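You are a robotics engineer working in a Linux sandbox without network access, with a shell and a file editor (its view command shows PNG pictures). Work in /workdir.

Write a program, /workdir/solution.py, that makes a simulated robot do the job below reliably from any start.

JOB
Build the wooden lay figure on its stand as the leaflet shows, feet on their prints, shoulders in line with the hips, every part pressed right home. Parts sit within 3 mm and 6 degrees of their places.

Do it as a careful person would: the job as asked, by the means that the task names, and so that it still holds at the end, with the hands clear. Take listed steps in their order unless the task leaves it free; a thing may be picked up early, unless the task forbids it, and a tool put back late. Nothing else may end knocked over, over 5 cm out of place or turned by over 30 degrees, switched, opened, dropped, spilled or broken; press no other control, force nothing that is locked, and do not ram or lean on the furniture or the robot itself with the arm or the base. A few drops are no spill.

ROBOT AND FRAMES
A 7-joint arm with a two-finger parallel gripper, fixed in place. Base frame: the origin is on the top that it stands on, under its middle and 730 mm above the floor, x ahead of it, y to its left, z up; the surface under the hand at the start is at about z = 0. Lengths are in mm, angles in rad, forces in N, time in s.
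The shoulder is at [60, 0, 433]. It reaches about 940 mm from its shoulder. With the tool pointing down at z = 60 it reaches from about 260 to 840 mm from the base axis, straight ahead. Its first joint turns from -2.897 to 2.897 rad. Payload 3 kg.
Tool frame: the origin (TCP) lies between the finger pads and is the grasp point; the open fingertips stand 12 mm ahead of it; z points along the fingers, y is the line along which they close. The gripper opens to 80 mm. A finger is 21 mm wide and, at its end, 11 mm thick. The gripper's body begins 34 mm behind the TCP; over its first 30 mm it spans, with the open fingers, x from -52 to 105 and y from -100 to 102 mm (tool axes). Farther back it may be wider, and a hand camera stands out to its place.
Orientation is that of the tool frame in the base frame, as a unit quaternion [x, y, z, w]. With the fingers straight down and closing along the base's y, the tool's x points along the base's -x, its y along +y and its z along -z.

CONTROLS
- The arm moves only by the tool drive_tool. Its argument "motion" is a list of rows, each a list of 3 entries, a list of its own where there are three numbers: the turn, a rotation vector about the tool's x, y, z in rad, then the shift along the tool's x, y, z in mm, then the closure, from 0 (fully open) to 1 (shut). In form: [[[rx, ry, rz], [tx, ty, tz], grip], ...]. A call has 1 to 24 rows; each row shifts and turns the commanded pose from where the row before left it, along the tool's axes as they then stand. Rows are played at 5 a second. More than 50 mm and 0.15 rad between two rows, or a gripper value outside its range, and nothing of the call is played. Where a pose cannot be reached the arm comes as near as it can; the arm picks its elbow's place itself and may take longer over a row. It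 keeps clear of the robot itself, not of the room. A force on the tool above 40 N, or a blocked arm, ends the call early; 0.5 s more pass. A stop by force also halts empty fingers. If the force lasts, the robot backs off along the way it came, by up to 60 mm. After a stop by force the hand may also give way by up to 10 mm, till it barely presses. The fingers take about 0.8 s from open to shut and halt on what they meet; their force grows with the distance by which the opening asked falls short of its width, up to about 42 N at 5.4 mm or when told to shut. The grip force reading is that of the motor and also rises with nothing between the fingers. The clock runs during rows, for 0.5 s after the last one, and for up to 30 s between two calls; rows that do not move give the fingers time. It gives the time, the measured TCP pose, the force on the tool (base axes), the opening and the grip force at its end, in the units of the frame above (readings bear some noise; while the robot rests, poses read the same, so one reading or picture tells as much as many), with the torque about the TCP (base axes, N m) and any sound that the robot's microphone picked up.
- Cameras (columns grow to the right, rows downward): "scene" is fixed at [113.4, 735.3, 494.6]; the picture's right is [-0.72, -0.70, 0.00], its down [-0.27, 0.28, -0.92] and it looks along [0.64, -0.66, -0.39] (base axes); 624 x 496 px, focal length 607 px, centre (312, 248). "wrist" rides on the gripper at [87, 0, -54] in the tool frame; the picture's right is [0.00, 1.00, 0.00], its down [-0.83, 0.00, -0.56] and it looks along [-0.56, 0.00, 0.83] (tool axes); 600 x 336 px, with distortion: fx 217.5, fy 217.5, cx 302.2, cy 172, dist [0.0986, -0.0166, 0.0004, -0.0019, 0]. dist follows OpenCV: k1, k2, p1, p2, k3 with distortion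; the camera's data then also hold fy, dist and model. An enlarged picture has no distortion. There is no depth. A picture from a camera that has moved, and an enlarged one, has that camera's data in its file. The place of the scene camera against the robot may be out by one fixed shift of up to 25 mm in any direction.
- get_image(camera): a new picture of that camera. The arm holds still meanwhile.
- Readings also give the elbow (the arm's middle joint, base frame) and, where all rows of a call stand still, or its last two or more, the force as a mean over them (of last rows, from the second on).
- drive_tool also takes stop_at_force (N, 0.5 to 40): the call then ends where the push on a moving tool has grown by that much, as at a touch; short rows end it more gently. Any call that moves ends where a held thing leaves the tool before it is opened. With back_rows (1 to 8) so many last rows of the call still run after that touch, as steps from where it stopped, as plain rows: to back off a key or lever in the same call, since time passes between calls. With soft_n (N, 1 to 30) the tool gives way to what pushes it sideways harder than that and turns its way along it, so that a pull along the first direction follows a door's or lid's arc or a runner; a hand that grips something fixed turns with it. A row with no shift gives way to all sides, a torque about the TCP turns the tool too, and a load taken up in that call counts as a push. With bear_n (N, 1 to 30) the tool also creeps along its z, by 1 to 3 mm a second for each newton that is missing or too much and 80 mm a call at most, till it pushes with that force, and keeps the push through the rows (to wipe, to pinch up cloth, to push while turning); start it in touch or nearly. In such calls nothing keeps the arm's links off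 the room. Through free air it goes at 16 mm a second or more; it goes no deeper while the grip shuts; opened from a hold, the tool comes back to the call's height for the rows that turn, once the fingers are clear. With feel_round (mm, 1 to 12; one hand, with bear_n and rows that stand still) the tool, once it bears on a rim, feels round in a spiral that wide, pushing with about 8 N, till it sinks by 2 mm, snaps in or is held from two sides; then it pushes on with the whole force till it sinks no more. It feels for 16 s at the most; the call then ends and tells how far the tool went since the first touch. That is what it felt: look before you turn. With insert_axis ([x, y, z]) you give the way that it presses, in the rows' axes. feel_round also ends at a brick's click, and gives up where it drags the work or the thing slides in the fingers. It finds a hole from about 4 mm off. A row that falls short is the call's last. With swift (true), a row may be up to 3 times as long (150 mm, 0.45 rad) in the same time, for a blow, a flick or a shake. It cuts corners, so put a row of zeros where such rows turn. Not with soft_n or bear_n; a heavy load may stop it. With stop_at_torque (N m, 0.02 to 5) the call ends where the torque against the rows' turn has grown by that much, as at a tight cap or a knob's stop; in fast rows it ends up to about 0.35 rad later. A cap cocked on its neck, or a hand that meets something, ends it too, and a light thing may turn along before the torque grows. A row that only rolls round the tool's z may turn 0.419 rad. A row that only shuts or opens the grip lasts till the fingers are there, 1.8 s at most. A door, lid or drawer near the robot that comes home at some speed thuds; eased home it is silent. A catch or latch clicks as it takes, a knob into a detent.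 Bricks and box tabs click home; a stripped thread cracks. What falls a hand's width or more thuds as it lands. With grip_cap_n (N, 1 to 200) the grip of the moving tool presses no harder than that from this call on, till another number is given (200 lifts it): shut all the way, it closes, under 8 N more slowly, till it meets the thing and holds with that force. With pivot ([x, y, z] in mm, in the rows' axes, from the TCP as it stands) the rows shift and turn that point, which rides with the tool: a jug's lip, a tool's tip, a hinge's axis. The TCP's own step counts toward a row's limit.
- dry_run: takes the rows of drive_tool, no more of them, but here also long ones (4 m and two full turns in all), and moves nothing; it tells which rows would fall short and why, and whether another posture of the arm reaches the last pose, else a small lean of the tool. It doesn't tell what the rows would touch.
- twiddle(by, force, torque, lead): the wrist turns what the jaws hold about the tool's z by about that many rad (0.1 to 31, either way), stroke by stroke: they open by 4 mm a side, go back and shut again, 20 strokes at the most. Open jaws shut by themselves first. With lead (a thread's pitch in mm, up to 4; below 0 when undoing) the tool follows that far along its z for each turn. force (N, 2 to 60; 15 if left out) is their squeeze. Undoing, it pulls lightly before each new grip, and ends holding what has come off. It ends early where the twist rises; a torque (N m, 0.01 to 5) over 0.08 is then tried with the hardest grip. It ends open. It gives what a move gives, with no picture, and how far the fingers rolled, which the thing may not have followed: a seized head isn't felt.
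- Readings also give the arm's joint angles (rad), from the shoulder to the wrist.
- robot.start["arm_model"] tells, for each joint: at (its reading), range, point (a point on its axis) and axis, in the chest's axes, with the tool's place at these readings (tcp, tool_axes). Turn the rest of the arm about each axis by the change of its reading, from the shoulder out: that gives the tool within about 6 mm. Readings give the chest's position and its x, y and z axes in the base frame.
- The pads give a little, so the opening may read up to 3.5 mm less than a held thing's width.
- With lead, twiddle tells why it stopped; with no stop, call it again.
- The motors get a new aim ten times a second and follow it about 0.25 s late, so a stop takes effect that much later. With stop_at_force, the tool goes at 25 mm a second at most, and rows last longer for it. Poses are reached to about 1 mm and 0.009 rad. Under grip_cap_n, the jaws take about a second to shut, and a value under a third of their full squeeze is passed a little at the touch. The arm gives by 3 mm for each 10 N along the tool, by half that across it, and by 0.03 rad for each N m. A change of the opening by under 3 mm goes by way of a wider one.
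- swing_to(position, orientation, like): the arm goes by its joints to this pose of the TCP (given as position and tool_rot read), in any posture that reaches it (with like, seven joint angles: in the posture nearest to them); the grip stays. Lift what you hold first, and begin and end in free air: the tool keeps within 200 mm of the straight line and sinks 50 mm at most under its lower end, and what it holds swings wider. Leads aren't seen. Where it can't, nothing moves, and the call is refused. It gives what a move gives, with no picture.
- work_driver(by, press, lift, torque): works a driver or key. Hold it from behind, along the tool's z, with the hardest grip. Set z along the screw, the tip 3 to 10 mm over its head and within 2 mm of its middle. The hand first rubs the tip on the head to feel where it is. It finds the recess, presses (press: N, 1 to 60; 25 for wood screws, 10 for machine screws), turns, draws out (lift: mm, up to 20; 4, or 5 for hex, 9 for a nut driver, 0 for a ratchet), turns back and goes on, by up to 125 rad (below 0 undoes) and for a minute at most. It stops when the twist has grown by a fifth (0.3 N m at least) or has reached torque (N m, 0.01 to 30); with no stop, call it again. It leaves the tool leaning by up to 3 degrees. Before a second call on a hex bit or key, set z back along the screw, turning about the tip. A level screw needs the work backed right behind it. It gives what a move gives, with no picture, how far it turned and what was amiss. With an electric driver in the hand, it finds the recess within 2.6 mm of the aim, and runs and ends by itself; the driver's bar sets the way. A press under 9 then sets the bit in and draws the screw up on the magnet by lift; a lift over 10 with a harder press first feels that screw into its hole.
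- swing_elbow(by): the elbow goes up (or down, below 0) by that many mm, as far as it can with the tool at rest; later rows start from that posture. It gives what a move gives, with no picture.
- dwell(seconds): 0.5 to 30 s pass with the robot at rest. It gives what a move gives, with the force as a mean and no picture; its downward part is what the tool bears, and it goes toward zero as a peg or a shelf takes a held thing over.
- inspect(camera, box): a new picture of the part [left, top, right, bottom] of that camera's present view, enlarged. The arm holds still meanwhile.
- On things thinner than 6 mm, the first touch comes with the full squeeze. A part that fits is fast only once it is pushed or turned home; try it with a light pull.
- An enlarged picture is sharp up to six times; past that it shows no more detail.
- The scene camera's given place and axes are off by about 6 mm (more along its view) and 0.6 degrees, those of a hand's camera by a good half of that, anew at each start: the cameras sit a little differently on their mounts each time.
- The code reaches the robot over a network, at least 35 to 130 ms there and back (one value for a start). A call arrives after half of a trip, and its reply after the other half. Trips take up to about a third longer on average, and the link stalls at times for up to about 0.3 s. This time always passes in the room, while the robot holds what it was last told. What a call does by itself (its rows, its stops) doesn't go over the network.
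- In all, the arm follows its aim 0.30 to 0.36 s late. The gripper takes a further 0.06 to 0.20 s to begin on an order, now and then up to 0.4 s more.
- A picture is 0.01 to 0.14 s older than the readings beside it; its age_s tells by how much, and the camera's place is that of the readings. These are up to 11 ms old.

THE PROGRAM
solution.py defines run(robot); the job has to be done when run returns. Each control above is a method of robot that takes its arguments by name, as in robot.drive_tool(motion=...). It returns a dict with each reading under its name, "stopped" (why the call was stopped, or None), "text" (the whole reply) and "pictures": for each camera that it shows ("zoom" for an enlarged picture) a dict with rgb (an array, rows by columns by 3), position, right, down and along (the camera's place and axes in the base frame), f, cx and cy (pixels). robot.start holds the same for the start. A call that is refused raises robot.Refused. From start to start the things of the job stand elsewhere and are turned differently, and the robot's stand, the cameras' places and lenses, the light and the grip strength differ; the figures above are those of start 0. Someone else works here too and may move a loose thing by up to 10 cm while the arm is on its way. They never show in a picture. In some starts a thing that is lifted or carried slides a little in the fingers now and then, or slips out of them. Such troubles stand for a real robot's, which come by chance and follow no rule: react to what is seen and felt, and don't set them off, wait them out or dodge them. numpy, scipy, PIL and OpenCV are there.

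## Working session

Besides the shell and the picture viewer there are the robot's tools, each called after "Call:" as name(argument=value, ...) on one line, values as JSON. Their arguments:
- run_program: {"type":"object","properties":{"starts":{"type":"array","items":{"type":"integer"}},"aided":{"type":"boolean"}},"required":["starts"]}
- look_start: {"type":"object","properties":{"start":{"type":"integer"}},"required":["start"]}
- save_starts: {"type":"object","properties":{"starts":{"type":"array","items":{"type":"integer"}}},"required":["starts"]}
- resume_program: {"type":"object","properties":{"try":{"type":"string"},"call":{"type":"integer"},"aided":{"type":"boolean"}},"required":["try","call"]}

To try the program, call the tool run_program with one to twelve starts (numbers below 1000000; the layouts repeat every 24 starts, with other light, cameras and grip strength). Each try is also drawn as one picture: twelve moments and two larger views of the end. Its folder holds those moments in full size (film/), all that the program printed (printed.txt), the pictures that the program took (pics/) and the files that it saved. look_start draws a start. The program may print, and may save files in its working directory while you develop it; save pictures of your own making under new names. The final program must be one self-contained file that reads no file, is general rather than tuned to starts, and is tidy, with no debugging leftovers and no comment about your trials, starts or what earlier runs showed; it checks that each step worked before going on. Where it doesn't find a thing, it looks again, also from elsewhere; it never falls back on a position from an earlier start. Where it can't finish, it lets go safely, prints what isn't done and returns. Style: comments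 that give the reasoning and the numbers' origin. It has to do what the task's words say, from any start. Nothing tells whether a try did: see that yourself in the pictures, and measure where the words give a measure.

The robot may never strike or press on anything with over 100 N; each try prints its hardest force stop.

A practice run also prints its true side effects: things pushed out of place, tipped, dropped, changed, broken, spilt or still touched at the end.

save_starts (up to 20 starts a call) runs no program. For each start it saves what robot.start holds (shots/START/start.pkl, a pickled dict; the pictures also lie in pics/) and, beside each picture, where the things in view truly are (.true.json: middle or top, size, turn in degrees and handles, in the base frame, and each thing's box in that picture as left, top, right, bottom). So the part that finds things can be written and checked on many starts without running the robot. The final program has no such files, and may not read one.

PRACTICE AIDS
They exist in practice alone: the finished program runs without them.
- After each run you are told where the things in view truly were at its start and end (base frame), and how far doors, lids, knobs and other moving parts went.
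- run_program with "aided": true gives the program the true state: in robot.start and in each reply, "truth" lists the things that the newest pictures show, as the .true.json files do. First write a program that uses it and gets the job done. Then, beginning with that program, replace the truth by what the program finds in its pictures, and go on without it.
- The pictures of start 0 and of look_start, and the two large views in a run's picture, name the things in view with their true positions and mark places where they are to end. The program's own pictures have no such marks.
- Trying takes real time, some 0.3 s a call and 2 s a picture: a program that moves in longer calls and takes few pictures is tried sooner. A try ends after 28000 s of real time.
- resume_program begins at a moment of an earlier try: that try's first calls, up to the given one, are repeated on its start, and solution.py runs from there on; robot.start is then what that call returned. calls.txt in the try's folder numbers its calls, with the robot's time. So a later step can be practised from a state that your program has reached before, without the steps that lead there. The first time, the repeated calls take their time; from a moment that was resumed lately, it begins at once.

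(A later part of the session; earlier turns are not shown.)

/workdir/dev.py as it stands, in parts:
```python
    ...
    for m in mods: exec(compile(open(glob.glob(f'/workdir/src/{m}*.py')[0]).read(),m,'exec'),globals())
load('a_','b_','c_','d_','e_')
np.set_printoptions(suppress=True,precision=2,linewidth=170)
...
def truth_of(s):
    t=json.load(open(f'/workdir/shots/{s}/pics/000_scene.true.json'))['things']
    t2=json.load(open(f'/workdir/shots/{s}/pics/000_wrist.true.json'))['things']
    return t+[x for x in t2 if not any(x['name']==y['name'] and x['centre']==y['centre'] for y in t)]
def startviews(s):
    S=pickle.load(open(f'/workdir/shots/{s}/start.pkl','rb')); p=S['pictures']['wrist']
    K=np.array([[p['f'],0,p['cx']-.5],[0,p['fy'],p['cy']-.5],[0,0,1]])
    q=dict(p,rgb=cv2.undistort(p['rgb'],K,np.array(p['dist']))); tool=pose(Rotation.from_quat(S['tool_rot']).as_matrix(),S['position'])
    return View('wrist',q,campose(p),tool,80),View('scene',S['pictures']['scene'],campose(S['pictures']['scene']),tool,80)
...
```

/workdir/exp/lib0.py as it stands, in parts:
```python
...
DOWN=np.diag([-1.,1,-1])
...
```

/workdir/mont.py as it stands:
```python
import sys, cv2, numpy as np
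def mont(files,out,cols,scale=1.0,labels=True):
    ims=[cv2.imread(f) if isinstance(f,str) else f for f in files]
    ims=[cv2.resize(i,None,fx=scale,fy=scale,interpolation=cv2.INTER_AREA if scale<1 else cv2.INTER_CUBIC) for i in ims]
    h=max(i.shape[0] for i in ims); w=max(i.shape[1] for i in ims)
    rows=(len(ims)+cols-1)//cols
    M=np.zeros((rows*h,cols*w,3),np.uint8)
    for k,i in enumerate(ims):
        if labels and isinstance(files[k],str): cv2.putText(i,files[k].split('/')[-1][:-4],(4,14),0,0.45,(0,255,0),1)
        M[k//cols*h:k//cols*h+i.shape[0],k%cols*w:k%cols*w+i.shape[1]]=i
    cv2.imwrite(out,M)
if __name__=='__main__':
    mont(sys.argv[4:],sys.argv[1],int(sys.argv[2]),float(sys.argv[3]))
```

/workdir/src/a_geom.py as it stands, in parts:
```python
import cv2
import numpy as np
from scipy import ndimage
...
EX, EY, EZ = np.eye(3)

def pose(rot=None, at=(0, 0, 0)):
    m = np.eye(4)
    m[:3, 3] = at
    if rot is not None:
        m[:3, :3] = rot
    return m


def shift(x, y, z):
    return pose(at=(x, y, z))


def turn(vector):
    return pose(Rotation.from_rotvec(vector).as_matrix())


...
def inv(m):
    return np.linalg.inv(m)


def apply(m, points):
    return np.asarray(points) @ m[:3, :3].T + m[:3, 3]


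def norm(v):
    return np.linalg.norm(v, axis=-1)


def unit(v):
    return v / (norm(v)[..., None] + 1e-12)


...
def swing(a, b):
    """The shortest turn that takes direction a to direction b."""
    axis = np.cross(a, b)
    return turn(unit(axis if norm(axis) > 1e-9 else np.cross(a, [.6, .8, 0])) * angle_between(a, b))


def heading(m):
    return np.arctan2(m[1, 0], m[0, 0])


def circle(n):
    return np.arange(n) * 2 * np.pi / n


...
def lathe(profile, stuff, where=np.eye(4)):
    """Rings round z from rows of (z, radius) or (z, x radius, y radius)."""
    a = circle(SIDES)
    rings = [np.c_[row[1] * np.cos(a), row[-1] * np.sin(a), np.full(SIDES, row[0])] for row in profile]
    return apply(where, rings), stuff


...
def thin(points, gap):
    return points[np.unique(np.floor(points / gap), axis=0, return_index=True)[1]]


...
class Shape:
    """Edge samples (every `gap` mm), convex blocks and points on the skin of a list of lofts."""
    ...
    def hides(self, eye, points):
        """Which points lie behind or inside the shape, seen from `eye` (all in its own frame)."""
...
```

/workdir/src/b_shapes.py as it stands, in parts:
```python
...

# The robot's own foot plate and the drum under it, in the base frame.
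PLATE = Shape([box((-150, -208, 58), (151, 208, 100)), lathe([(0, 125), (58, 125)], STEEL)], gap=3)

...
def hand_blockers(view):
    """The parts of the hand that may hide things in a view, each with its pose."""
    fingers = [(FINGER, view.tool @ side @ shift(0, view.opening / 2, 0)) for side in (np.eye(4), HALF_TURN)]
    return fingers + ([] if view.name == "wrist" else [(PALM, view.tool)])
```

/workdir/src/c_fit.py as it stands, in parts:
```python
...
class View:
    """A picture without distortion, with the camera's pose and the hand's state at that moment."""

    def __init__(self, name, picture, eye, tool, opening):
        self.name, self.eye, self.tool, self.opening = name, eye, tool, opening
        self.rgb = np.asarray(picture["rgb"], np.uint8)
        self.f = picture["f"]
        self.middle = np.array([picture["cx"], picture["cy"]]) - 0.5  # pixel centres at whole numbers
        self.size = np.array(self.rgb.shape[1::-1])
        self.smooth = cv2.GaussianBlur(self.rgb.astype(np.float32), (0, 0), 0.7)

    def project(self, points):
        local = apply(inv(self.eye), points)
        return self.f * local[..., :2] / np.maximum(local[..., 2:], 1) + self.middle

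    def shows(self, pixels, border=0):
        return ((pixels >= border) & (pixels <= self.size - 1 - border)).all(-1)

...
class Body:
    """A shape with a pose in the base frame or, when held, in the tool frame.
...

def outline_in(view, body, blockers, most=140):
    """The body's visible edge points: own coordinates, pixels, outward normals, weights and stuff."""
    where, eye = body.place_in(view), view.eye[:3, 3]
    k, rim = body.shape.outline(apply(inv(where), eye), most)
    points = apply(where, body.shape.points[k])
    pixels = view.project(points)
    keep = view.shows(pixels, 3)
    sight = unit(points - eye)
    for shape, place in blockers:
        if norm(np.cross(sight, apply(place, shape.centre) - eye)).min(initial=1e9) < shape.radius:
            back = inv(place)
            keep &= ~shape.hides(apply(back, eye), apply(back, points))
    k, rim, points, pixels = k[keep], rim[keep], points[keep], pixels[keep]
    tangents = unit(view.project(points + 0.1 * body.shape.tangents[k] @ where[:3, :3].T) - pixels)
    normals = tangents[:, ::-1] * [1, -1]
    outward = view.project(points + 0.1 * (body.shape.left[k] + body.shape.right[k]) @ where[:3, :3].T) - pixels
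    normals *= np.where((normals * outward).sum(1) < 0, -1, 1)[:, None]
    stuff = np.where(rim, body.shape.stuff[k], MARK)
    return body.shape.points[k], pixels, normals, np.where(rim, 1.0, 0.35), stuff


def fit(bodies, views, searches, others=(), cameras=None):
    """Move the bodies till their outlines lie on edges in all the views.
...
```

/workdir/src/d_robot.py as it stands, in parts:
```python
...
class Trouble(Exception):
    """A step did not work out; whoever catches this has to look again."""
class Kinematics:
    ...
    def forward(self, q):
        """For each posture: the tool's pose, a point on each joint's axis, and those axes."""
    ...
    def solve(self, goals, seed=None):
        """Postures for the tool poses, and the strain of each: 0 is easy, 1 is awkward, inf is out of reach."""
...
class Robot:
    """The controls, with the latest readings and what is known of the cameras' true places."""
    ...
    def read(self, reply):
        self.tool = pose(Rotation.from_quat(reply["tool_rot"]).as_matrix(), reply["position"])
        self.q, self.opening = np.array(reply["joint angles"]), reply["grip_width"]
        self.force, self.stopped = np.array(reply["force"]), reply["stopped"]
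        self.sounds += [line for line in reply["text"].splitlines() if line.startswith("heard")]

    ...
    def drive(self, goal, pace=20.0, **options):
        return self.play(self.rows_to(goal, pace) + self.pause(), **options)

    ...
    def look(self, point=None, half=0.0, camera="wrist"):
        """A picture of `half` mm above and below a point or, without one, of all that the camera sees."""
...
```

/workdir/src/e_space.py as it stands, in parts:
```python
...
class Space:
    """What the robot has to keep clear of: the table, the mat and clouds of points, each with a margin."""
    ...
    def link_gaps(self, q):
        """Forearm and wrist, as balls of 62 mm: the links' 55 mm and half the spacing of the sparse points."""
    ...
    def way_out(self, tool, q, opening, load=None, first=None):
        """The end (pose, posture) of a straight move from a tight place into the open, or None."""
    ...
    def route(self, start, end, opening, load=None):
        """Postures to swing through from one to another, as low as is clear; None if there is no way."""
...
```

```bash
cd /workdir && cat > src/f_find.py <<'E'


# ---------------------------------------------------------------------------
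# Finding things in pictures, without knowing where they are.
# ---------------------------------------------------------------------------
FLAT = (8, 8, 0.3, 0.002, 0.002, 0.2)  # the doubt in the pose of a thing that stands on a known level
FIXED = (0.01, 0.01, 0.01, 1e-5, 1e-5, 1e-5)


def warmth(view):
    """log(red / blue): hardly changed by shade. The table is about 0.45 above the mat, wood 0.7 or more."""
    return np.log((view.smooth[..., 0] + 8) / (view.smooth[..., 2] + 8))


def sample(view, image, points):
    """The image's values where the points show, NaN where they don't."""
    pixels = view.project(points)
    column, row = np.moveaxis(np.clip(np.round(pixels), 0, view.size - 1).astype(int), -1, 0)
    return np.where(view.shows(pixels), image[row, column], np.nan)


def ring(a, b, z, count=16):
    return np.c_[a * np.cos(circle(count)), b * np.sin(circle(count)), np.full(count, z)]


def grid(*ranges):
    return np.stack(np.meshgrid(*ranges, indexing="ij"), -1).reshape(-1, len(ranges))


def best_fit(shape, starts, views, searches, doubt, others=(), **options):
    """Fit from each of the starting poses and keep the best."""
    bodies = [Body(shape, start, doubt, **options) for start in starts]
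    for body in bodies:
        fit([body], views, searches, others)
    return max(bodies, key=lambda body: body.support)


def spot_stand(view):
    """The middle of a warm disc of the stand's size with the cool mat all round it, or None."""
    places = grid(np.arange(-600, 600, 7.0) + view.eye[0, 3], np.arange(-600, 600, 7.0) + view.eye[1, 3],
                  [MAT_THICKNESS + STAND_HEIGHT])
    image = warmth(view)
    # Quartiles, since parts or a finger may cover some of either ring.
    inside = np.percentile(sample(view, image, places[:, None] + ring(48, 48, 0)), 25, axis=1)
    outside = np.percentile(sample(view, image, places[:, None] + ring(82, 82, MAT_LEVEL)), 70, axis=1)
    rise = np.nan_to_num(inside - outside)
    likely = np.flatnonzero(rise > 0.45)
    if not len(likely):
        return None
    best = places[likely[np.argmax((rise - outside)[likely])]]  # the leaflet's discs have warmer surroundings
    return places[likely][norm(places[likely] - best) < 30].mean(0)


def find_leaflet(views, bench):
    """The leaflet's pose, behind the mat where its two dark drawings fit best, or None."""
    x, y, yaw = grid(np.arange(-280, 281, 8), MAT_LOW[1] - np.arange(0, 140, 7), np.arange(-0.3, 0.31, 0.04)).T
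    places = bench @ turn(np.outer(yaw, EZ))
    places[:, :3, 3] = apply(bench, np.c_[x, y, np.full(len(x), TABLE_LEVEL)])
    total = 0
    for middle_x, middle_z, a, b in DRAWINGS:
        on_board = LEAFLET_LEAN @ shift(middle_x, 0, middle_z) @ swing(EZ, EY)
        rings = apply(on_board, np.r_[ring(a - 7, b - 7, 0, 10), ring(a + 7, b + 7, 0, 10)])
        points = rings @ places[:, :3, :3].swapaxes(1, 2) + places[:, None, :3, 3]
        for view in views:
            light = sample(view, np.log(view.smooth.mean(2) + 8), points)
            total = total + np.clip(np.nan_to_num(light[:, 10:] - light[:, :10]), -0.5, 0.5).mean(1)
    board = best_fit(LEAFLET, [places[np.argmax(total)]], views, (10, 5, 3), FLAT)
    return board.pose if board.support > 0.35 else None
E
cat > src/h_world.py <<'E'


# ---------------------------------------------------------------------------
# What stands where, and how to go and look.
# ---------------------------------------------------------------------------
class World:
    def __init__(self, robot):
        self.robot, self.chance = robot, np.random.default_rng(0)
        self.bench = self.leaflet = self.held = None
        self.table = np.array([MAT_LOW - 400, MAT_HIGH + 40.0])  # in the bench's frame, till its edges are seen
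        self.fitted, self.loose, self.strays = [], None, []

    def fixtures(self):
        """All but the loose parts, as bodies."""
        things = [(DISC, self.bench), (RACK, self.bench), (PLATE, np.eye(4))]
        things += [] if self.leaflet is None else [(LEAFLET, self.leaflet)]
        return [Body(shape, where, FIXED) for shape, where in things] + self.fitted

    def space(self, without=None, also=()):
        # Big things are sampled more coarsely, and get a margin for that.
        margins = {DISC: 1.0, RACK: 1.0, PLATE: 3.0, LEAFLET: 7.0}
        bodies = [b for b in [*self.fixtures(), *(self.loose or []), *also] if b is not without]
        clouds = [(apply(b.pose, b.shape.skin), margins.get(b.shape, 0.0)) for b in bodies]
        clouds += [(apply(self.bench, PRINTS.skin), 0.0)] + [(points, 2.0) for points in self.strays]
        if self.leaflet is None:  # it may stand anywhere behind the mat
            wall = apply(LEAFLET_LEAN, grid(np.arange(-500, 501, 12), [0], np.arange(0, 310, 12)))
            clouds.append((apply(self.bench, wall + [0, MAT_LOW[1] - 5, TABLE_LEVEL]), 7.0))
        if self.loose is None:  # so may the parts, up to the height of the arms on their rack
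            lid = grid(np.arange(-420, 421, 14), np.arange(-260, 261, 14), [RACK_TOP[2, 3] + 10])
            clouds.append((apply(self.bench, lid), 7.0))
        # The room is unknown beyond the leaflet's back and the table's far end: keep out of there.
        heights = np.arange(0, 600, 20)
        fence = np.r_[grid(np.arange(-500, 501, 20), [MAT_LOW[1] - 270], heights),
                      grid([MAT_HIGH[0] + 170], np.arange(-420, 301, 20), heights)]
        return Space(self.robot.kinematics, self.bench, clouds + [(apply(self.bench, fence), 10.0)])

    def load(self):
        return None if self.held is None else apply(self.held.pose, thin(self.held.shape.skin, 4))

    def step_clear(self, space, first=None):
        """Move straight out into the open, unless the hand is there already."""
        robot = self.robot
        if space.gap(robot.tool, robot.opening, self.load()) < ROOMY:
            out = space.way_out(robot.tool, robot.q, robot.opening, self.load(), first)
            goal = out[0] if out else shift(*(40 * unit(EZ - robot.tool[:3, 2]))) @ robot.tool
            if not robot.drive(goal, 10):
                raise Trouble(f"the way out was stopped ({robot.stopped})")

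    def travel(self, space, goal, q):
        robot = self.robot
        self.step_clear(space)
        stops = space.route(robot.q, q, robot.opening, self.load())
        if stops is None:
            raise Trouble("there is no clear way for the arm")
        for stop in stops[:-1]:
            robot.swing(robot.kinematics.forward(stop[None])[0][0], stop)
        robot.swing(goal, q)

    def viewpoints(self, space, targets, distance, blockers):
        """Random clear poses that aim the wrist camera at a target: (pose, posture, cost, targets in sight)."""
        robot, count = self.robot, 320
        aims = targets[self.chance.integers(len(targets), size=count)]
        # Far out the tool has to lean outward, and close in toward the base, to be within reach.
        outward = np.cross(unit(aims * [1, 1, 0]), EZ) * np.interp(norm(aims[:, :2]), [200, 400, 700, 900],
                                                                   [-0.4, 0, 0, 0.5])[:, None]
        lean = outward + self.chance.normal(0, [0.25, 0.25, 0], (count, 3))
        tools = turn(lean) @ turn(np.outer(self.chance.uniform(0, 2 * np.pi, count), EZ)) @ DOWN
        sights = unit(self.chance.uniform([-0.4, -0.45, 1], [0.4, 0.25, 1], (count, 3)))  # above the fingers
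        reach = apply(robot.mount, sights * distance * self.chance.uniform(0.9, 1.25, (count, 1)))
        tools[:, :3, 3] = aims - (tools[:, :3, :3] @ reach[..., None])[..., 0]
        postures, strain = robot.kinematics.solve(tools)
        found = []
        for k in np.flatnonzero(np.isfinite(strain) & (space.link_gaps(postures) > ROOMY + 5)):
            if space.gap(tools[k], robot.opening, self.load()) < ROOMY + 5:
                continue
            view = View("wrist", robot.lenses["wrist"], tools[k] @ robot.mount, tools[k], robot.opening, blank=True)
            seen = view.shows(view.project(targets), 12)
            held = [] if self.held is None else [(self.held.shape, tools[k] @ self.held.pose)]
            seen[seen] = ~hidden(view, targets[seen], hand_blockers(view) + held + blockers)
            found.append((tools[k], postures[k], strain[k] + norm(lean[k]), seen))
        return found

    def look_round(self, targets, distance, count, half=None, without=None, on_table=True, calibrating=False):
        """Pictures of the targets from `count` places, chosen to tell the most about where they are."""
        robot, space = self.robot, self.space()
        self.step_clear(space)
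        blockers = [(b.shape, b.pose) for b in self.fixtures() + (self.loose or []) if b is not without]
        options = []
        for tool, q, cost, seen in self.viewpoints(space, targets, distance, blockers):
            eye = tool @ robot.mount
            rays = targets - eye[:3, 3]
            if on_table:  # against the wooden floor a part hardly shows
                worth = seen * np.where(self.over_table(eye[:3, 3], rays), 1, 0.15)
            else:
                worth = seen * 1.0
            # How the picture of each target moves with the target, and with the camera on its mount.
            across = (np.eye(3) - unit(rays)[:, None] * unit(rays)[..., None]) * (
                worth * distance / norm(rays))[:, None, None]
            if calibrating:
                turning = np.cross(rays[:, None], eye[:3, :3].T).swapaxes(1, 2) / distance
                across = np.concatenate([across, across @ eye[:3, :3], across @ turning], 2)
            options.append((tool, q, cost, across.swapaxes(1, 2) @ across))
        chosen, known = [], 0.02 * np.eye(9 if calibrating else 3)
        for _ in range(min(count, len(options))):
            visited = [robot.q] + [option[1] for option in chosen]
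            gains = [np.linalg.slogdet(known + info)[1].mean() - 0.1 * cost - 0.03 * abs(q - visited).max(1).min()
                     for _, q, cost, info in options]
            chosen.append(options.pop(int(np.argmax(gains))))
            known = known + chosen[-1][3]
        views = []
        while chosen:
            tool, q, _, _ = chosen.pop(int(np.argmin([abs(option[1] - robot.q).sum() for option in chosen])))
            try:
                self.travel(space, tool, q)
            except Trouble:
                if robot.stopped:
                    raise
                continue  # the other pictures will have to do
            views.append(robot.look(None if half is None else targets.mean(0), half))
        if not views:
            raise Trouble("there is no place to look from")
        return views

    def over_table(self, eye, rays):
        """Which rays end on the table."""
        ends = eye + rays * (self.bench[2, 3] + TABLE_LEVEL - eye[2]) / np.minimum(rays[..., 2:], -1e-3)
        local = apply(inv(self.bench), ends)[..., :2]
        return ((local > self.table[0]) & (local < self.table[1])).all(-1)

    def stand_shape(self):
        """The stand with what is fitted on it, as one shape."""
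        lofts = PRINTS.lofts + DISC.lofts
        for part in self.fitted:
            lofts = lofts + [(apply(inv(self.bench) @ part.pose, rings), stuff) for rings, stuff in part.shape.lofts]
        return Shape(lofts)

    def find_stand(self):
        """Look for the stand from where the hand is; failing that, from higher up and facing other ways."""
        robot = self.robot
        for roll in (None, None, -0.8, -2.4, 0.8, -3.3, 1.8):
            if roll is not None:
                q = np.r_[robot.q[:6], roll]
                robot.swing(robot.kinematics.forward(q[None])[0][0], q)
            middle = spot_stand(robot.look())
            if middle is not None:
                views = [robot.look(middle, 75)]
                disc = best_fit(DISC, [shift(*middle)], views, (12, 6, 3), FLAT)
                stand = best_fit(PRINTS, [shift(*disc.pose[:3, 3]) @ turn(a * EZ) for a in circle(18)], views,
                                 (4, 2, 1), (2, 2, *FLAT[2:]))
                if stand.support > 0.45:
                    self.bench = stand.pose
                    return
            if robot.tool[2, 3] < 400:
                robot.drive(shift(0, 0, 420 - robot.tool[2, 3]) @ robot.tool, 40)
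        raise Trouble("the stand is nowhere to be seen")

    def calibrate_wrist(self):
        """Find the camera's true place on the hand from pictures of the stand's prints."""
        views = self.look_round(self.bench[None, :3, 3] + [0, 0, 10], 205, 6, half=55, calibrating=True)
        stand = Body(Shape(PRINTS.lofts + DISC.lofts), self.bench, (8, 8, 2, 0.003, 0.003, 0.05))
        first = fit([stand], views, (9, 5), cameras={"wrist": (4, 4, 4, 0.01, 0.01, 0.01)})["wrist"]
        stand.shape = PRINTS
        second = fit([stand], views, (3, 1.5, 0.8, 0.5), cameras={"wrist": (3, 3, 3, 0.01, 0.01, 0.01)})["wrist"]
        if stand.support < 0.55:
            raise Trouble("the stand's prints don't fit the pictures")
        self.robot.mount = self.robot.mount @ first @ second
        self.bench = shift(*stand.pose[:3, 3]) @ turn(heading(stand.pose) * EZ)

    def find_leaflet(self):
        wall = apply(LEAFLET_LEAN, grid(np.arange(-320, 321, 80), [0], [50, 220])) + [0, MAT_LOW[1] - 45, TABLE_LEVEL]
        self.leaflet = find_leaflet(self.look_round(apply(self.bench, wall), 380, 3, on_table=False), self.bench)
E
python3 - <<'E'
p='/workdir/src/a_geom.py'; s=open(p).read()
s=s.replace('''def pose(rot=None, at=(0, 0, 0)):
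    m = np.eye(4)
    m[:3, 3] = at
    if rot is not None:
        m[:3, :3] = rot
    return m
''','''def pose(rot=np.eye(3), at=(0, 0, 0)):
    m = np.zeros((*np.shape(rot)[:-2], 4, 4))
    m[..., :3, :3], m[..., :3, 3], m[..., 3, 3] = rot, at, 1
    return m
''')
open(p,'w').write(s)
p='/workdir/src/c_fit.py'; s=open(p).read()
s=s.replace('''    def __init__(self, name, picture, eye, tool, opening):
''','''    def __init__(self, name, picture, eye, tool, opening):
''').replace('''        self.smooth = cv2.GaussianBlur(self.rgb.astype(np.float32), (0, 0), 0.7)
''','''
    @cached_property
    def smooth(self):
        return cv2.GaussianBlur(self.rgb.astype(np.float32), (0, 0), 0.7)
''')
s=s.replace('''def outline_in(view''','''def hidden(view, points, blockers):
    """Which points lie behind one of the blockers, each a shape with its pose."""
    eye, result = view.eye[:3, 3], np.zeros(len(points), bool)
    sight = unit(points - eye)
    for shape, place in blockers:
        if norm(np.cross(sight, apply(place, shape.centre) - eye)).min(initial=1e9) < shape.radius:
            back = inv(place)
            result |= shape.hides(apply(back, eye), apply(back, points))
    return result


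def outline_in(view''')
s=s.replace('''    keep = view.shows(pixels, 3)
    sight = unit(points - eye)
    for shape, place in blockers:
        if norm(np.cross(sight, apply(place, shape.centre) - eye)).min(initial=1e9) < shape.radius:
            back = inv(place)
            keep &= ~shape.hides(apply(back, eye), apply(back, points))
''','''    keep = view.shows(pixels, 3) & ~hidden(view, points, blockers)
''')
open(p,'w').write(s)
p='/workdir/src/a_geom.py'; s=open(p).read()
s=s.replace("import cv2\n","from functools import cached_property\n\nimport cv2\n",1)
open(p,'w').write(s)
p='/workdir/src/h_world.py'; s=open(p).read()
s=s.replace(", robot.opening, blank=True)",", robot.opening)")
open(p,'w').write(s)
E
sed -i "s/load('a_','b_','c_','d_','e_')/load(*[f[len('\/workdir\/src\/'):][:2] for f in sorted(glob.glob('\/workdir\/src\/*.py'))])/" dev.py
python3 - <<'E'
from dev import *
for s in range(24):
    v=startviews(s)[0]; t=time.time(); m=spot_stand(v); st=[x for x in truth_of(s) if 'stand' in x['name']]
    print(s,m, (m-st[0]['centre'])[:2] if st and m is not None else '',round(time.time()-t,2))
E
```

```text
0 [626.1 101.6  28. ] [-3.9  1.6] 0.3
1 [480.62 336.59  28.  ] [-0.38 -2.41] 0.3
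2 None  0.2
3 [581.83  -4.27  28.  ] [ 1.83 -4.27] 0.19
4 [332.85 409.07  28.  ] [-6.15 -0.93] 0.18
5 None  0.23
6 [467.83 205.73  28.  ] [-12.17   5.73] 0.22
7 [576.57 103.45  28.  ] [-3.43  3.45] 0.18
8 [530.1 148.2  28. ] [ 0.1 -1.8] 0.18
9 [477.78 197.13  28.  ] [-2.22 -2.87] 0.18
10 [568.68 109.95  28.  ] [-11.32   9.95] 0.18
11 [568.16  92.85  28.  ] [-11.84  -7.15] 0.18
12 [332.53 478.87  28.  ] [-7.47 -2.13] 0.18
13 [471.86  98.29  28.  ] [-8.14 -1.71] 0.18
14 [568.48  54.05  28.  ] [-11.52   4.05] 0.23
15 None  0.22
16 None  0.21
17 [469.9 339.6  28. ] [-11.1   0.6] 0.19
18 None  0.23
19 [621.43  91.88  28.  ] [-8.57 -8.12] 0.24
20 [575.29 155.69  28.  ] [-4.71  5.69] 0.18
21 [ 480.24 -333.03   28.  ] [-0.76  5.97] 0.18
22 [570.63 105.88  28.  ] [-9.37  5.88] 0.18
23 [537.5  99.9  28. ] [ 7.5 -0.1] 0.2
```

```bash
cd /workdir && cat > build.sh <<'E'
#!/bin/bash
cd /workdir; cat src/*.py $1 > solution.py; python3 -m py_compile solution.py && wc -l solution.py
E
chmod +x build.sh
cat > exp/t1.py <<'E'


import pickle, time, traceback
def fmt(m): return str(np.round(m[:3,3],2))+str(np.round(Rotation.from_matrix(m[:3,:3]).as_euler('ZYX',degrees=True),2))
def dumpv(vs): return [dict(name=v.name,pic=dict(rgb=v.rgb,f=v.f,cx=v.middle[0]+.5,cy=v.middle[1]+.5),eye=v.eye,tool=v.tool,opening=v.opening) for v in vs]
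def run(controls):
    robot=Robot(controls); w=World(robot); D={'truth':controls.start.get('truth'),'looks':[]}
    lr=World.look_round
    def look_round(self,*a,**k):
        t=time.process_time(); vs=lr(self,*a,**k); D['looks'].append(dumpv(vs)); print('looks',len(vs),'cpu %.1f'%(time.process_time()-t)); return vs
    World.look_round=look_round
    sw=Robot.swing
    def swing(self,goal,q):
        sw(self,goal,q); print(' swing',np.round(goal[:3,3]),np.round(q,2),'dq',np.round(abs(self.q-q).max(),2),'err',np.round(norm(self.tool[:3,3]-goal[:3,3]),1))
    Robot.swing=swing
    try:
        w.find_stand(); print('stand',fmt(w.bench))
        w.calibrate_wrist(); print('bench',fmt(w.bench),'mount',fmt(robot.mount))
        w.find_leaflet(); print('leaflet',None if w.leaflet is None else fmt(w.leaflet@shift(0,-96.5,0)))
        T=apply(w.bench,grid(np.arange(-360,351,40),np.arange(-190,211,40),[TABLE_LEVEL+20]))
        T=T[~np.any([b.shape.inside(apply(inv(b.pose),T),5) for b in w.fixtures()],0)]
        w.look_round(T,290,8)
        D['scene']=dumpv([robot.look(camera='scene'),robot.look(w.bench[:3,3],150,'scene')])
    except Exception: traceback.print_exc(); print(traceback.format_exc())
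    finally:
        D.update(bench=w.bench,leaflet=w.leaflet,mount=robot.mount,start=controls.start); pickle.dump(D,open('log.pkl','wb')); print("\n"*2500)
E
./build.sh exp/t1.py
```

```text
1052 solution.py
```

Call:
run_program(starts=[26,47], aided=true)

```text
start 26: the program ran to its end; ended at 60 s after 38 calls; force stops 0; side effects: none; picture: runs/012_start26/film.png
truly, at the start (base frame, mm): wooden pelvis middle [251.0, 113.0, 24.0], turned 109.0 degrees; wooden arm middle [309.0, 189.0, 73.0], turned -135.0 degrees; wooden arm middle [423.0, 205.0, 14.0], turned 114.0 degrees; wooden foot middle [550.0, 674.0, 23.0], turned 138.0 degrees; wooden shin middle [371.0, 563.0, 41.0], turned -142.0 degrees; wooden thigh middle [653.0, 565.0, 45.0], turned -164.0 degrees; wooden foot middle [178.0, 424.0, 23.0], turned -82.0 degrees; wooden shin middle [407.0, 549.0, 41.0], turned -66.0 degrees; wooden thigh middle [502.0, 590.0, 45.0], turned -68.0 degrees; waist ball middle [242.0, 444.0, 22.0], turned 147.0 degrees; wooden chest middle [169.0, 303.0, 35.0], turned -7.0 degrees; neck piece middle [233.0, 335.0, 21.0], turned -35.0 degrees; egg-shaped head middle [272.0, 501.0, 25.0], turned 178.0 degrees; figure stand middle [410.0, 410.0, 23.0], turned -135.0 degrees; lay figure work mat middle [403.0, 417.0, 59.0], turned -135.0 degrees; lay figure leaflet middle [593.0, 177.0, 133.0], turned -140.0 degrees
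truly, at the end (base frame, mm): wooden pelvis middle [251.0, 113.0, 24.0], turned 109.0 degrees; wooden arm middle [309.0, 189.0, 73.0], turned -135.0 degrees; wooden arm middle [423.0, 205.0, 14.0], turned 114.0 degrees; wooden foot middle [550.0, 674.0, 23.0], turned 138.0 degrees; wooden shin middle [371.0, 563.0, 41.0], turned -142.0 degrees; wooden thigh middle [653.0, 565.0, 45.0], turned -164.0 degrees; wooden foot middle [178.0, 424.0, 23.0], turned -82.0 degrees; wooden shin middle [407.0, 549.0, 41.0], turned -66.0 degrees; wooden thigh middle [502.0, 590.0, 45.0], turned -68.0 degrees; waist ball middle [242.0, 444.0, 22.0], turned 147.0 degrees; wooden chest middle [169.0, 303.0, 35.0], turned -7.0 degrees; neck piece middle [233.0, 335.0, 21.0], turned -35.0 degrees; egg-shaped head middle [272.0, 501.0, 25.0], turned 178.0 degrees; figure stand middle [410.0, 410.0, 23.0], turned -135.0 degrees; lay figure work mat middle [403.0, 417.0, 59.0], turned -135.0 degrees

start 47: the program ran to its end; ended at 65 s after 41 calls; force stops 0; side effects: none; picture: runs/012_start47/film.png
truly, at the start (base frame, mm): wooden pelvis middle [696.0, 146.0, 27.0], turned -114.0 degrees; wooden arm middle [302.0, 15.0, 73.0], turned -180.0 degrees; wooden arm middle [378.0, 15.0, 73.0], turned 0.0 degrees; wooden foot middle [762.0, 272.0, 23.0], turned 90.0 degrees; wooden shin middle [653.0, 223.0, 41.0], turned 62.0 degrees; wooden thigh middle [747.0, -9.0, 45.0], turned 161.0 degrees; wooden foot middle [812.0, 180.0, 23.0], turned -110.0 degrees; wooden shin middle [423.0, 249.0, 41.0], turned 90.0 degrees; wooden thigh middle [423.0, 107.0, 45.0], turned 73.0 degrees; waist ball middle [345.0, 303.0, 14.0], turned 61.0 degrees; wooden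 chest middle [172.0, 103.0, 27.0], turned -170.0 degrees; neck piece middle [403.0, 301.0, 13.0], turned -119.0 degrees; egg-shaped head middle [638.0, 183.0, 25.0], turned 11.0 degrees; lay figure leaflet middle [456.0, -209.0, 133.0], turned 179.0 degrees; figure stand middle [530.0, 100.0, 23.0], turned 180.0 degrees; lay figure work mat middle [530.0, 110.0, 59.0], turned -180.0 degrees
truly, at the end (base frame, mm): wooden pelvis middle [696.0, 146.0, 27.0], turned -114.0 degrees; wooden arm middle [302.0, 15.0, 73.0], turned -180.0 degrees; wooden foot middle [762.0, 272.0, 23.0], turned 90.0 degrees; wooden shin middle [653.0, 223.0, 41.0], turned 62.0 degrees; wooden thigh middle [747.0, -9.0, 45.0], turned 161.0 degrees; wooden foot middle [812.0, 180.0, 23.0], turned -110.0 degrees; wooden shin middle [423.0, 249.0, 41.0], turned 90.0 degrees; wooden thigh middle [423.0, 107.0, 45.0], turned 73.0 degrees; waist ball middle [345.0, 303.0, 14.0], turned 61.0 degrees; wooden chest middle [172.0, 103.0, 27.0], turned -170.0 degrees; neck piece middle [403.0, 301.0, 13.0], turned -119.0 degrees; egg-shaped head middle [638.0, 183.0, 25.0], turned 11.0 degrees; figure stand middle [530.0, 100.0, 23.0], turned 180.0 degrees; lay figure work mat middle [530.0, 110.0, 59.0], turned -180.0 degrees
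```

```bash
cd /workdir; for d in $(ls -d runs/* | tail -2); do echo $d; grep -v '^$' $d/printed.txt | cut -c1-200 | head -50; done
```

```text
runs/012_start26
stand [410.28 413.51  28.4 ][ 4.53e+01 -4.00e-02 -1.00e-02]
 swing [413. 404. 171.] [ 0.99  0.41 -0.14  2.36 -0.31  0.2   1.08] dq 0.0 err 0.5
 swing [431. 328. 177.] [ 0.87  0.33 -0.15  2.43 -0.78  0.32 -1.28] dq 0.05 err 0.4
 swing [381. 406. 173.] [ 0.82  0.38  0.07  2.33  0.28  0.41 -2.63] dq 0.05 err 0.5
 swing [479. 432. 211.] [ 0.87  0.86 -0.02  1.32 -0.13  1.61 -2.69] dq 0.01 err 0.5
 swing [510. 410. 191.] [ 0.72  0.56  0.01  1.92  0.04  0.75 -0.33] dq 0.01 err 0.5
 swing [407. 418. 212.] [0.7  0.52 0.06 1.92 0.42 1.16 1.6 ] dq 0.02 err 0.4
looks 6 cpu 1.8
bench [410.18 409.95  28.68][45.06  0.    0.  ] mount [ 85.81   0.8  -47.83][ 90.26  -0.62 -34.2 ]
 swing [571. 291. 384.] [0.5  0.07 0.   2.17 0.1  0.69 1.36] dq 0.04 err 0.5
 swing [443.  39. 314.] [ 0.12 -0.25  0.01  2.66 -0.13  0.84 -0.31] dq 0.05 err 0.3
 swing [523. 139. 331.] [ 0.29 -0.08 -0.    2.46  0.05  0.69 -1.4 ] dq 0.02 err 0.5
looks 3 cpu 1.2
leaflet [593.21 177.75   1.46][ 4.004e+01  3.000e-02 -1.200e-01]
 swing [429. 219. 195.] [ 0.47  0.21  0.03  2.47  0.26  0.7  -2.  ] dq 0.03 err 0.2
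 swing [435. 351. 202.] [ 0.82  0.29 -0.07  2.42 -0.31  0.34 -1.51] dq 0.04 err 0.6
 swing [650. 370. 262.] [ 0.51  0.9   0.02  1.08  0.11  1.51 -1.6 ] dq 0.04 err 0.5
 swing [544. 618. 208.] [ 0.93  1.01 -0.02  1.08 -0.07  1.   -2.82] dq 0.07 err 0.6
 swing [395. 634. 195.] [1.08 0.93 0.   1.22 0.01 1.18 1.78] dq 0.02 err 0.3
 swing [387. 569. 220.] [1.   0.71 0.03 1.55 0.13 1.12 1.86] dq 0.03 err 0.5
 swing [248. 461. 199.] [1.15 0.33 0.02 2.28 0.13 0.71 1.9 ] dq 0.01 err 0.6
 swing [183. 379. 228.] [ 1.33  0.08 -0.01  2.53 -0.29  0.83  1.53] dq 0.11 err 0.3
looks 8 cpu 2.6
runs/012_start47
stand [529.67 100.76  28.07][-0.38 -0.01  0.07]
 swing [627.  97. 281.] [ 0.18  0.32 -0.    2.04 -0.02  0.88 -0.85] dq 0.03 err 0.4
 swing [627.  97. 191.] [ 0.18  0.49 -0.01  2.05 -0.03  0.69 -0.84] dq 0.01 err 0.2
 swing [531.  93. 170.] [0.15 0.32 0.05 2.58 0.05 0.03 0.06] dq 0.05 err 0.5
 swing [449. 174. 174.] [ 0.48  0.24 -0.04  2.54 -0.27  0.52  0.22] dq 0.01 err 0.6
 swing [551.  13. 176.] [ 0.46  0.36 -0.41  2.58 -0.17 -0.05 -2.48] dq 0.15 err 0.5
 swing [550.  13. 220.] [ 0.45  0.21 -0.45  2.6  -0.35  0.07 -2.37] dq 0.01 err 0.5
 swing [600. 118. 210.] [ 0.41  0.6  -0.06  1.79 -0.41  1.29 -3.  ] dq 0.05 err 0.4
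 swing [557.  99. 193.] [ 0.07  0.43  0.05  2.12  0.34  0.95 -3.42] dq 0.03 err 0.7
looks 6 cpu 2.5
bench [530.09  99.8   28.32][-0.04  0.    0.  ] mount [ 85.08  -0.34 -53.11][ 89.74  -0.45 -34.26]
 swing [ 698. -135.  349.] [-0.14  0.37 -0.03  1.8  -0.24  0.94 -2.22] dq 0.01 err 0.2
 swing [744.  -6. 229.] [ 0.2   0.98 -0.09  1.09 -0.45  1.55 -3.51] dq 0.02 err 0.5
 swing [473. -63. 314.] [-0.14 -0.22  0.03  2.68 -0.3   0.63  1.52] dq 0.03 err 0.2
looks 3 cpu 1.5
leaflet [ 454.96 -209.38    1.5 ][-1.17  0.04 -0.22]
 swing [219. 240. 194.] [ 1.   -0.08  0.01  2.91 -0.14  0.57  1.95] dq 0.07 err 0.7
 swing [571. 241. 190.] [ 0.48  0.49 -0.02  2.03 -0.12  0.78  1.26] dq 0.03 err 0.5
 swing [760. 118. 294.] [0.04 0.69 0.06 1.41 0.34 1.15 1.55] dq 0.01 err 0.6
 swing [385. 142. 189.] [0.36 0.05 0.02 2.77 0.67 0.48 0.76] dq 0.12 err 0.4
 swing [632. -21. 193.] [-0.1   0.46  0.04  2.1   0.19  0.62 -1.11] dq 0.02 err 0.4
 swing [555.  90. 188.] [ 0.21  0.32 -0.02  2.37 -0.1   0.46 -1.78] dq 0.03 err 0.2
 swing [391. -73. 237.] [-0.23 -0.18 -0.03  2.87  0.36  0.55 -1.99] dq 0.01 err 0.5
 swing [834. 141. 221.] [ 0.2   0.93 -0.02  1.23 -0.05  0.83 -3.44] dq 0.06 err 0.8
looks 8 cpu 3.1
```

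```bash
cd /workdir && cat >> dev.py <<'E'
def undump(L): return [View(d['name'],d['pic'],d['eye'],d['tool'],d['opening']) for d in L]
def getlog(r): return pickle.load(open(glob.glob(f'/workdir/runs/{r}/log.pkl')[0],'rb'))
E
python3 - <<'E'
from dev import *
D=getlog('012_start47'); V=undump(D['looks'][2]); print(V[0].f,V[0].size)
mont([v.rgb[:,:,::-1] for v in V],'v/a.jpg',2,1)
E
```

```text
225.2 [600 332]
```

View /workdir/v/a.jpg

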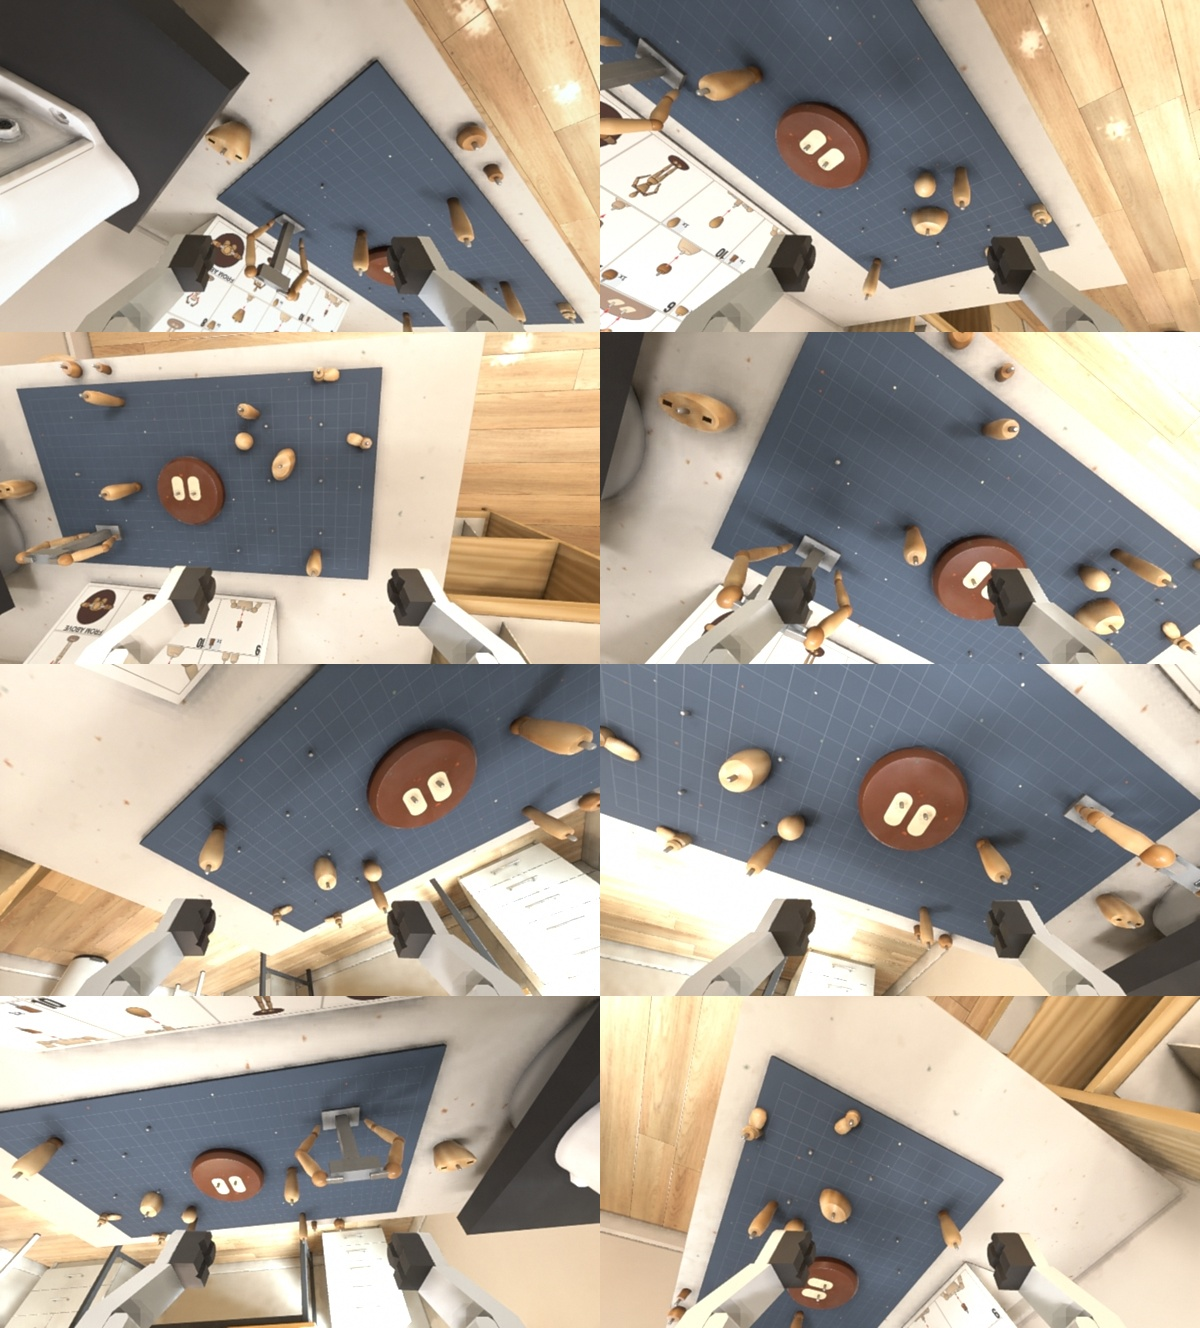

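```bash
cd /workdir && python3 - <<'E'
from dev import *
def ortho(v,B,z,x0=-450,x1=700,y0=-520,y1=300,k=2.5):
    X,Y=np.meshgrid(np.arange(x0,x1,k),np.arange(y1,y0,-k)); P=apply(B,np.stack([X,Y,0*X+z],-1))
    px=v.project(P).astype(np.float32); px[apply(inv(v.eye),P)[...,2]<5]=-9
    im=cv2.remap(v.rgb[:,:,::-1].copy(),px,None,cv2.INTER_LINEAR)
    for x in range(-400,701,100): cv2.line(im,(int((x-x0)/k),0),(int((x-x0)/k),8),(0,255,0)); cv2.putText(im,str(x),(int((x-x0)/k)-10,20),0,.35,(0,255,0))
    for y in range(-500,301,100): cv2.putText(im,'-'+str(y),(0,int((y1-y)/k)+4),0,.35,(0,255,0))
    return im
ims=[]
for r,ks in (('012_start47',[(2,2),(2,7)]),('012_start26',[(1,0),(2,2),(2,3),(1,2)])):
    D=getlog(r)
    for a,b in ks: ims.append(ortho(undump(D['looks'][a])[b],D['bench'],TABLE_LEVEL))
for s in (0,9,19):
    st=[x for x in truth_of(s) if 'stand' in x['name']][0]; B=shift(*st['centre'][:2],28)@turn([0,0,np.radians(st['yaw']-180)])
    ims.append(ortho(startviews(s)[0],B,TABLE_LEVEL))
mont(ims,'v/a.jpg',3,1)
E
```

```text
(no output)
```

View /workdir/v/a.jpg

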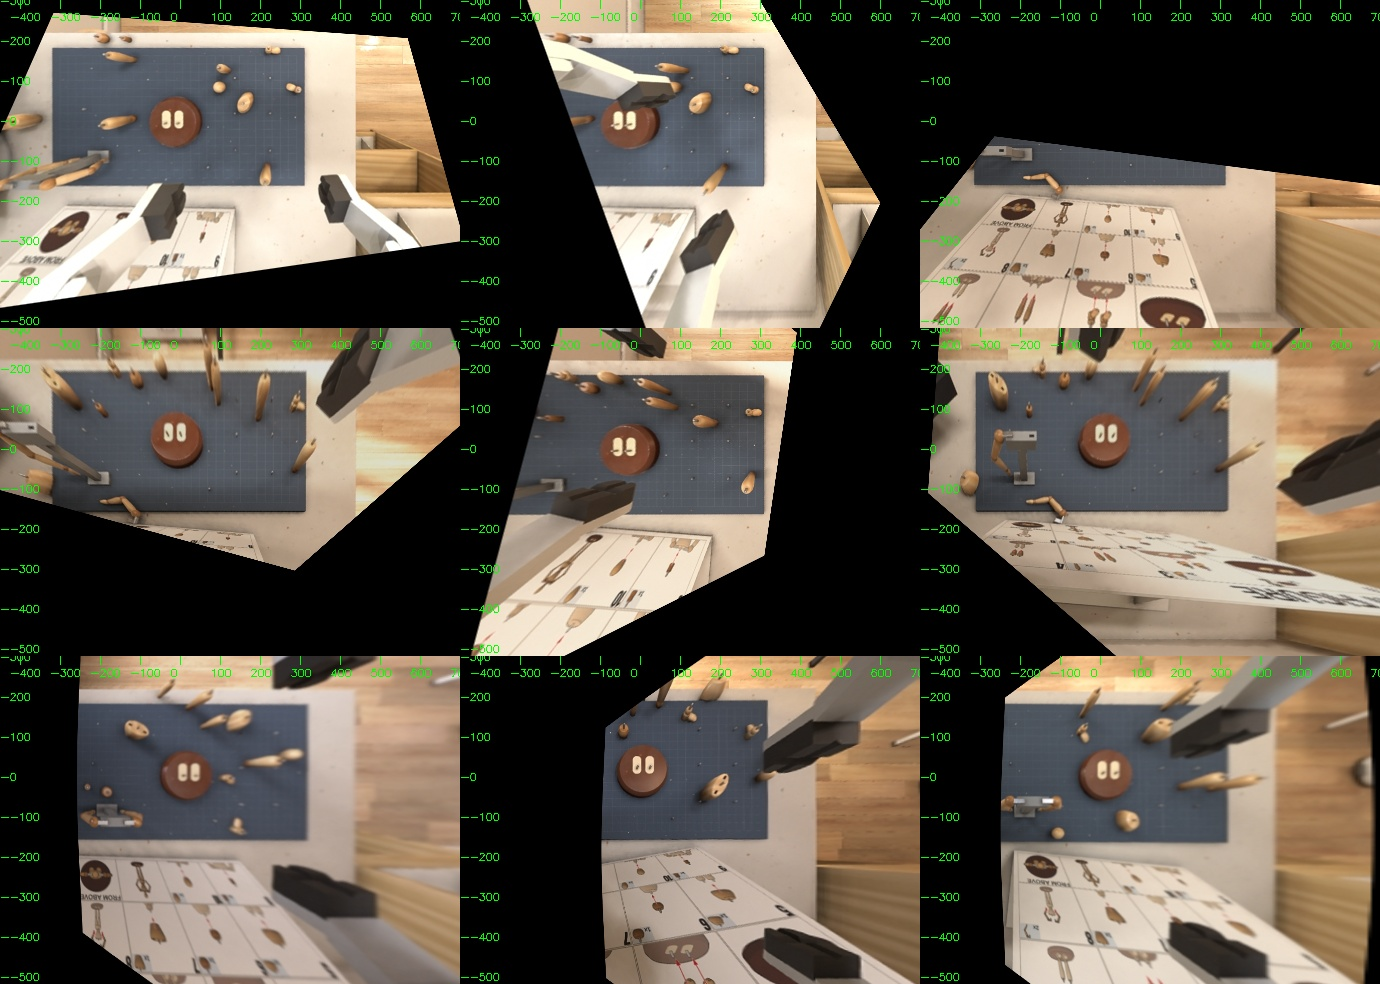

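```bash
cd /workdir && sed -i 's/w.look_round(T,290,8)/w.look_round(T,280,10)/' exp/t1.py && python3 - <<'E'
p='/workdir/src/b_shapes.py'; s=open(p).read()
s=s.replace('''# The robot's own foot plate and the drum under it, in the base frame.
PLATE = Shape([box((-150, -208, 58), (151, 208, 100)), lathe([(0, 125), (58, 125)], STEEL)], gap=3)''','''# The robot's own foot plate, the drum under it and the column on it, in the base frame.
PLATE = Shape([box((-50, -208, 58), (151, 208, 100)), lathe([(0, 125), (58, 125)], STEEL),
               lathe([(100, 80), (240, 65), (400, 65)], STEEL, shift(60, 0, 0))], gap=3)''')
open(p,'w').write(s)
E
./build.sh exp/t1.py
```

```text
1053 solution.py
```

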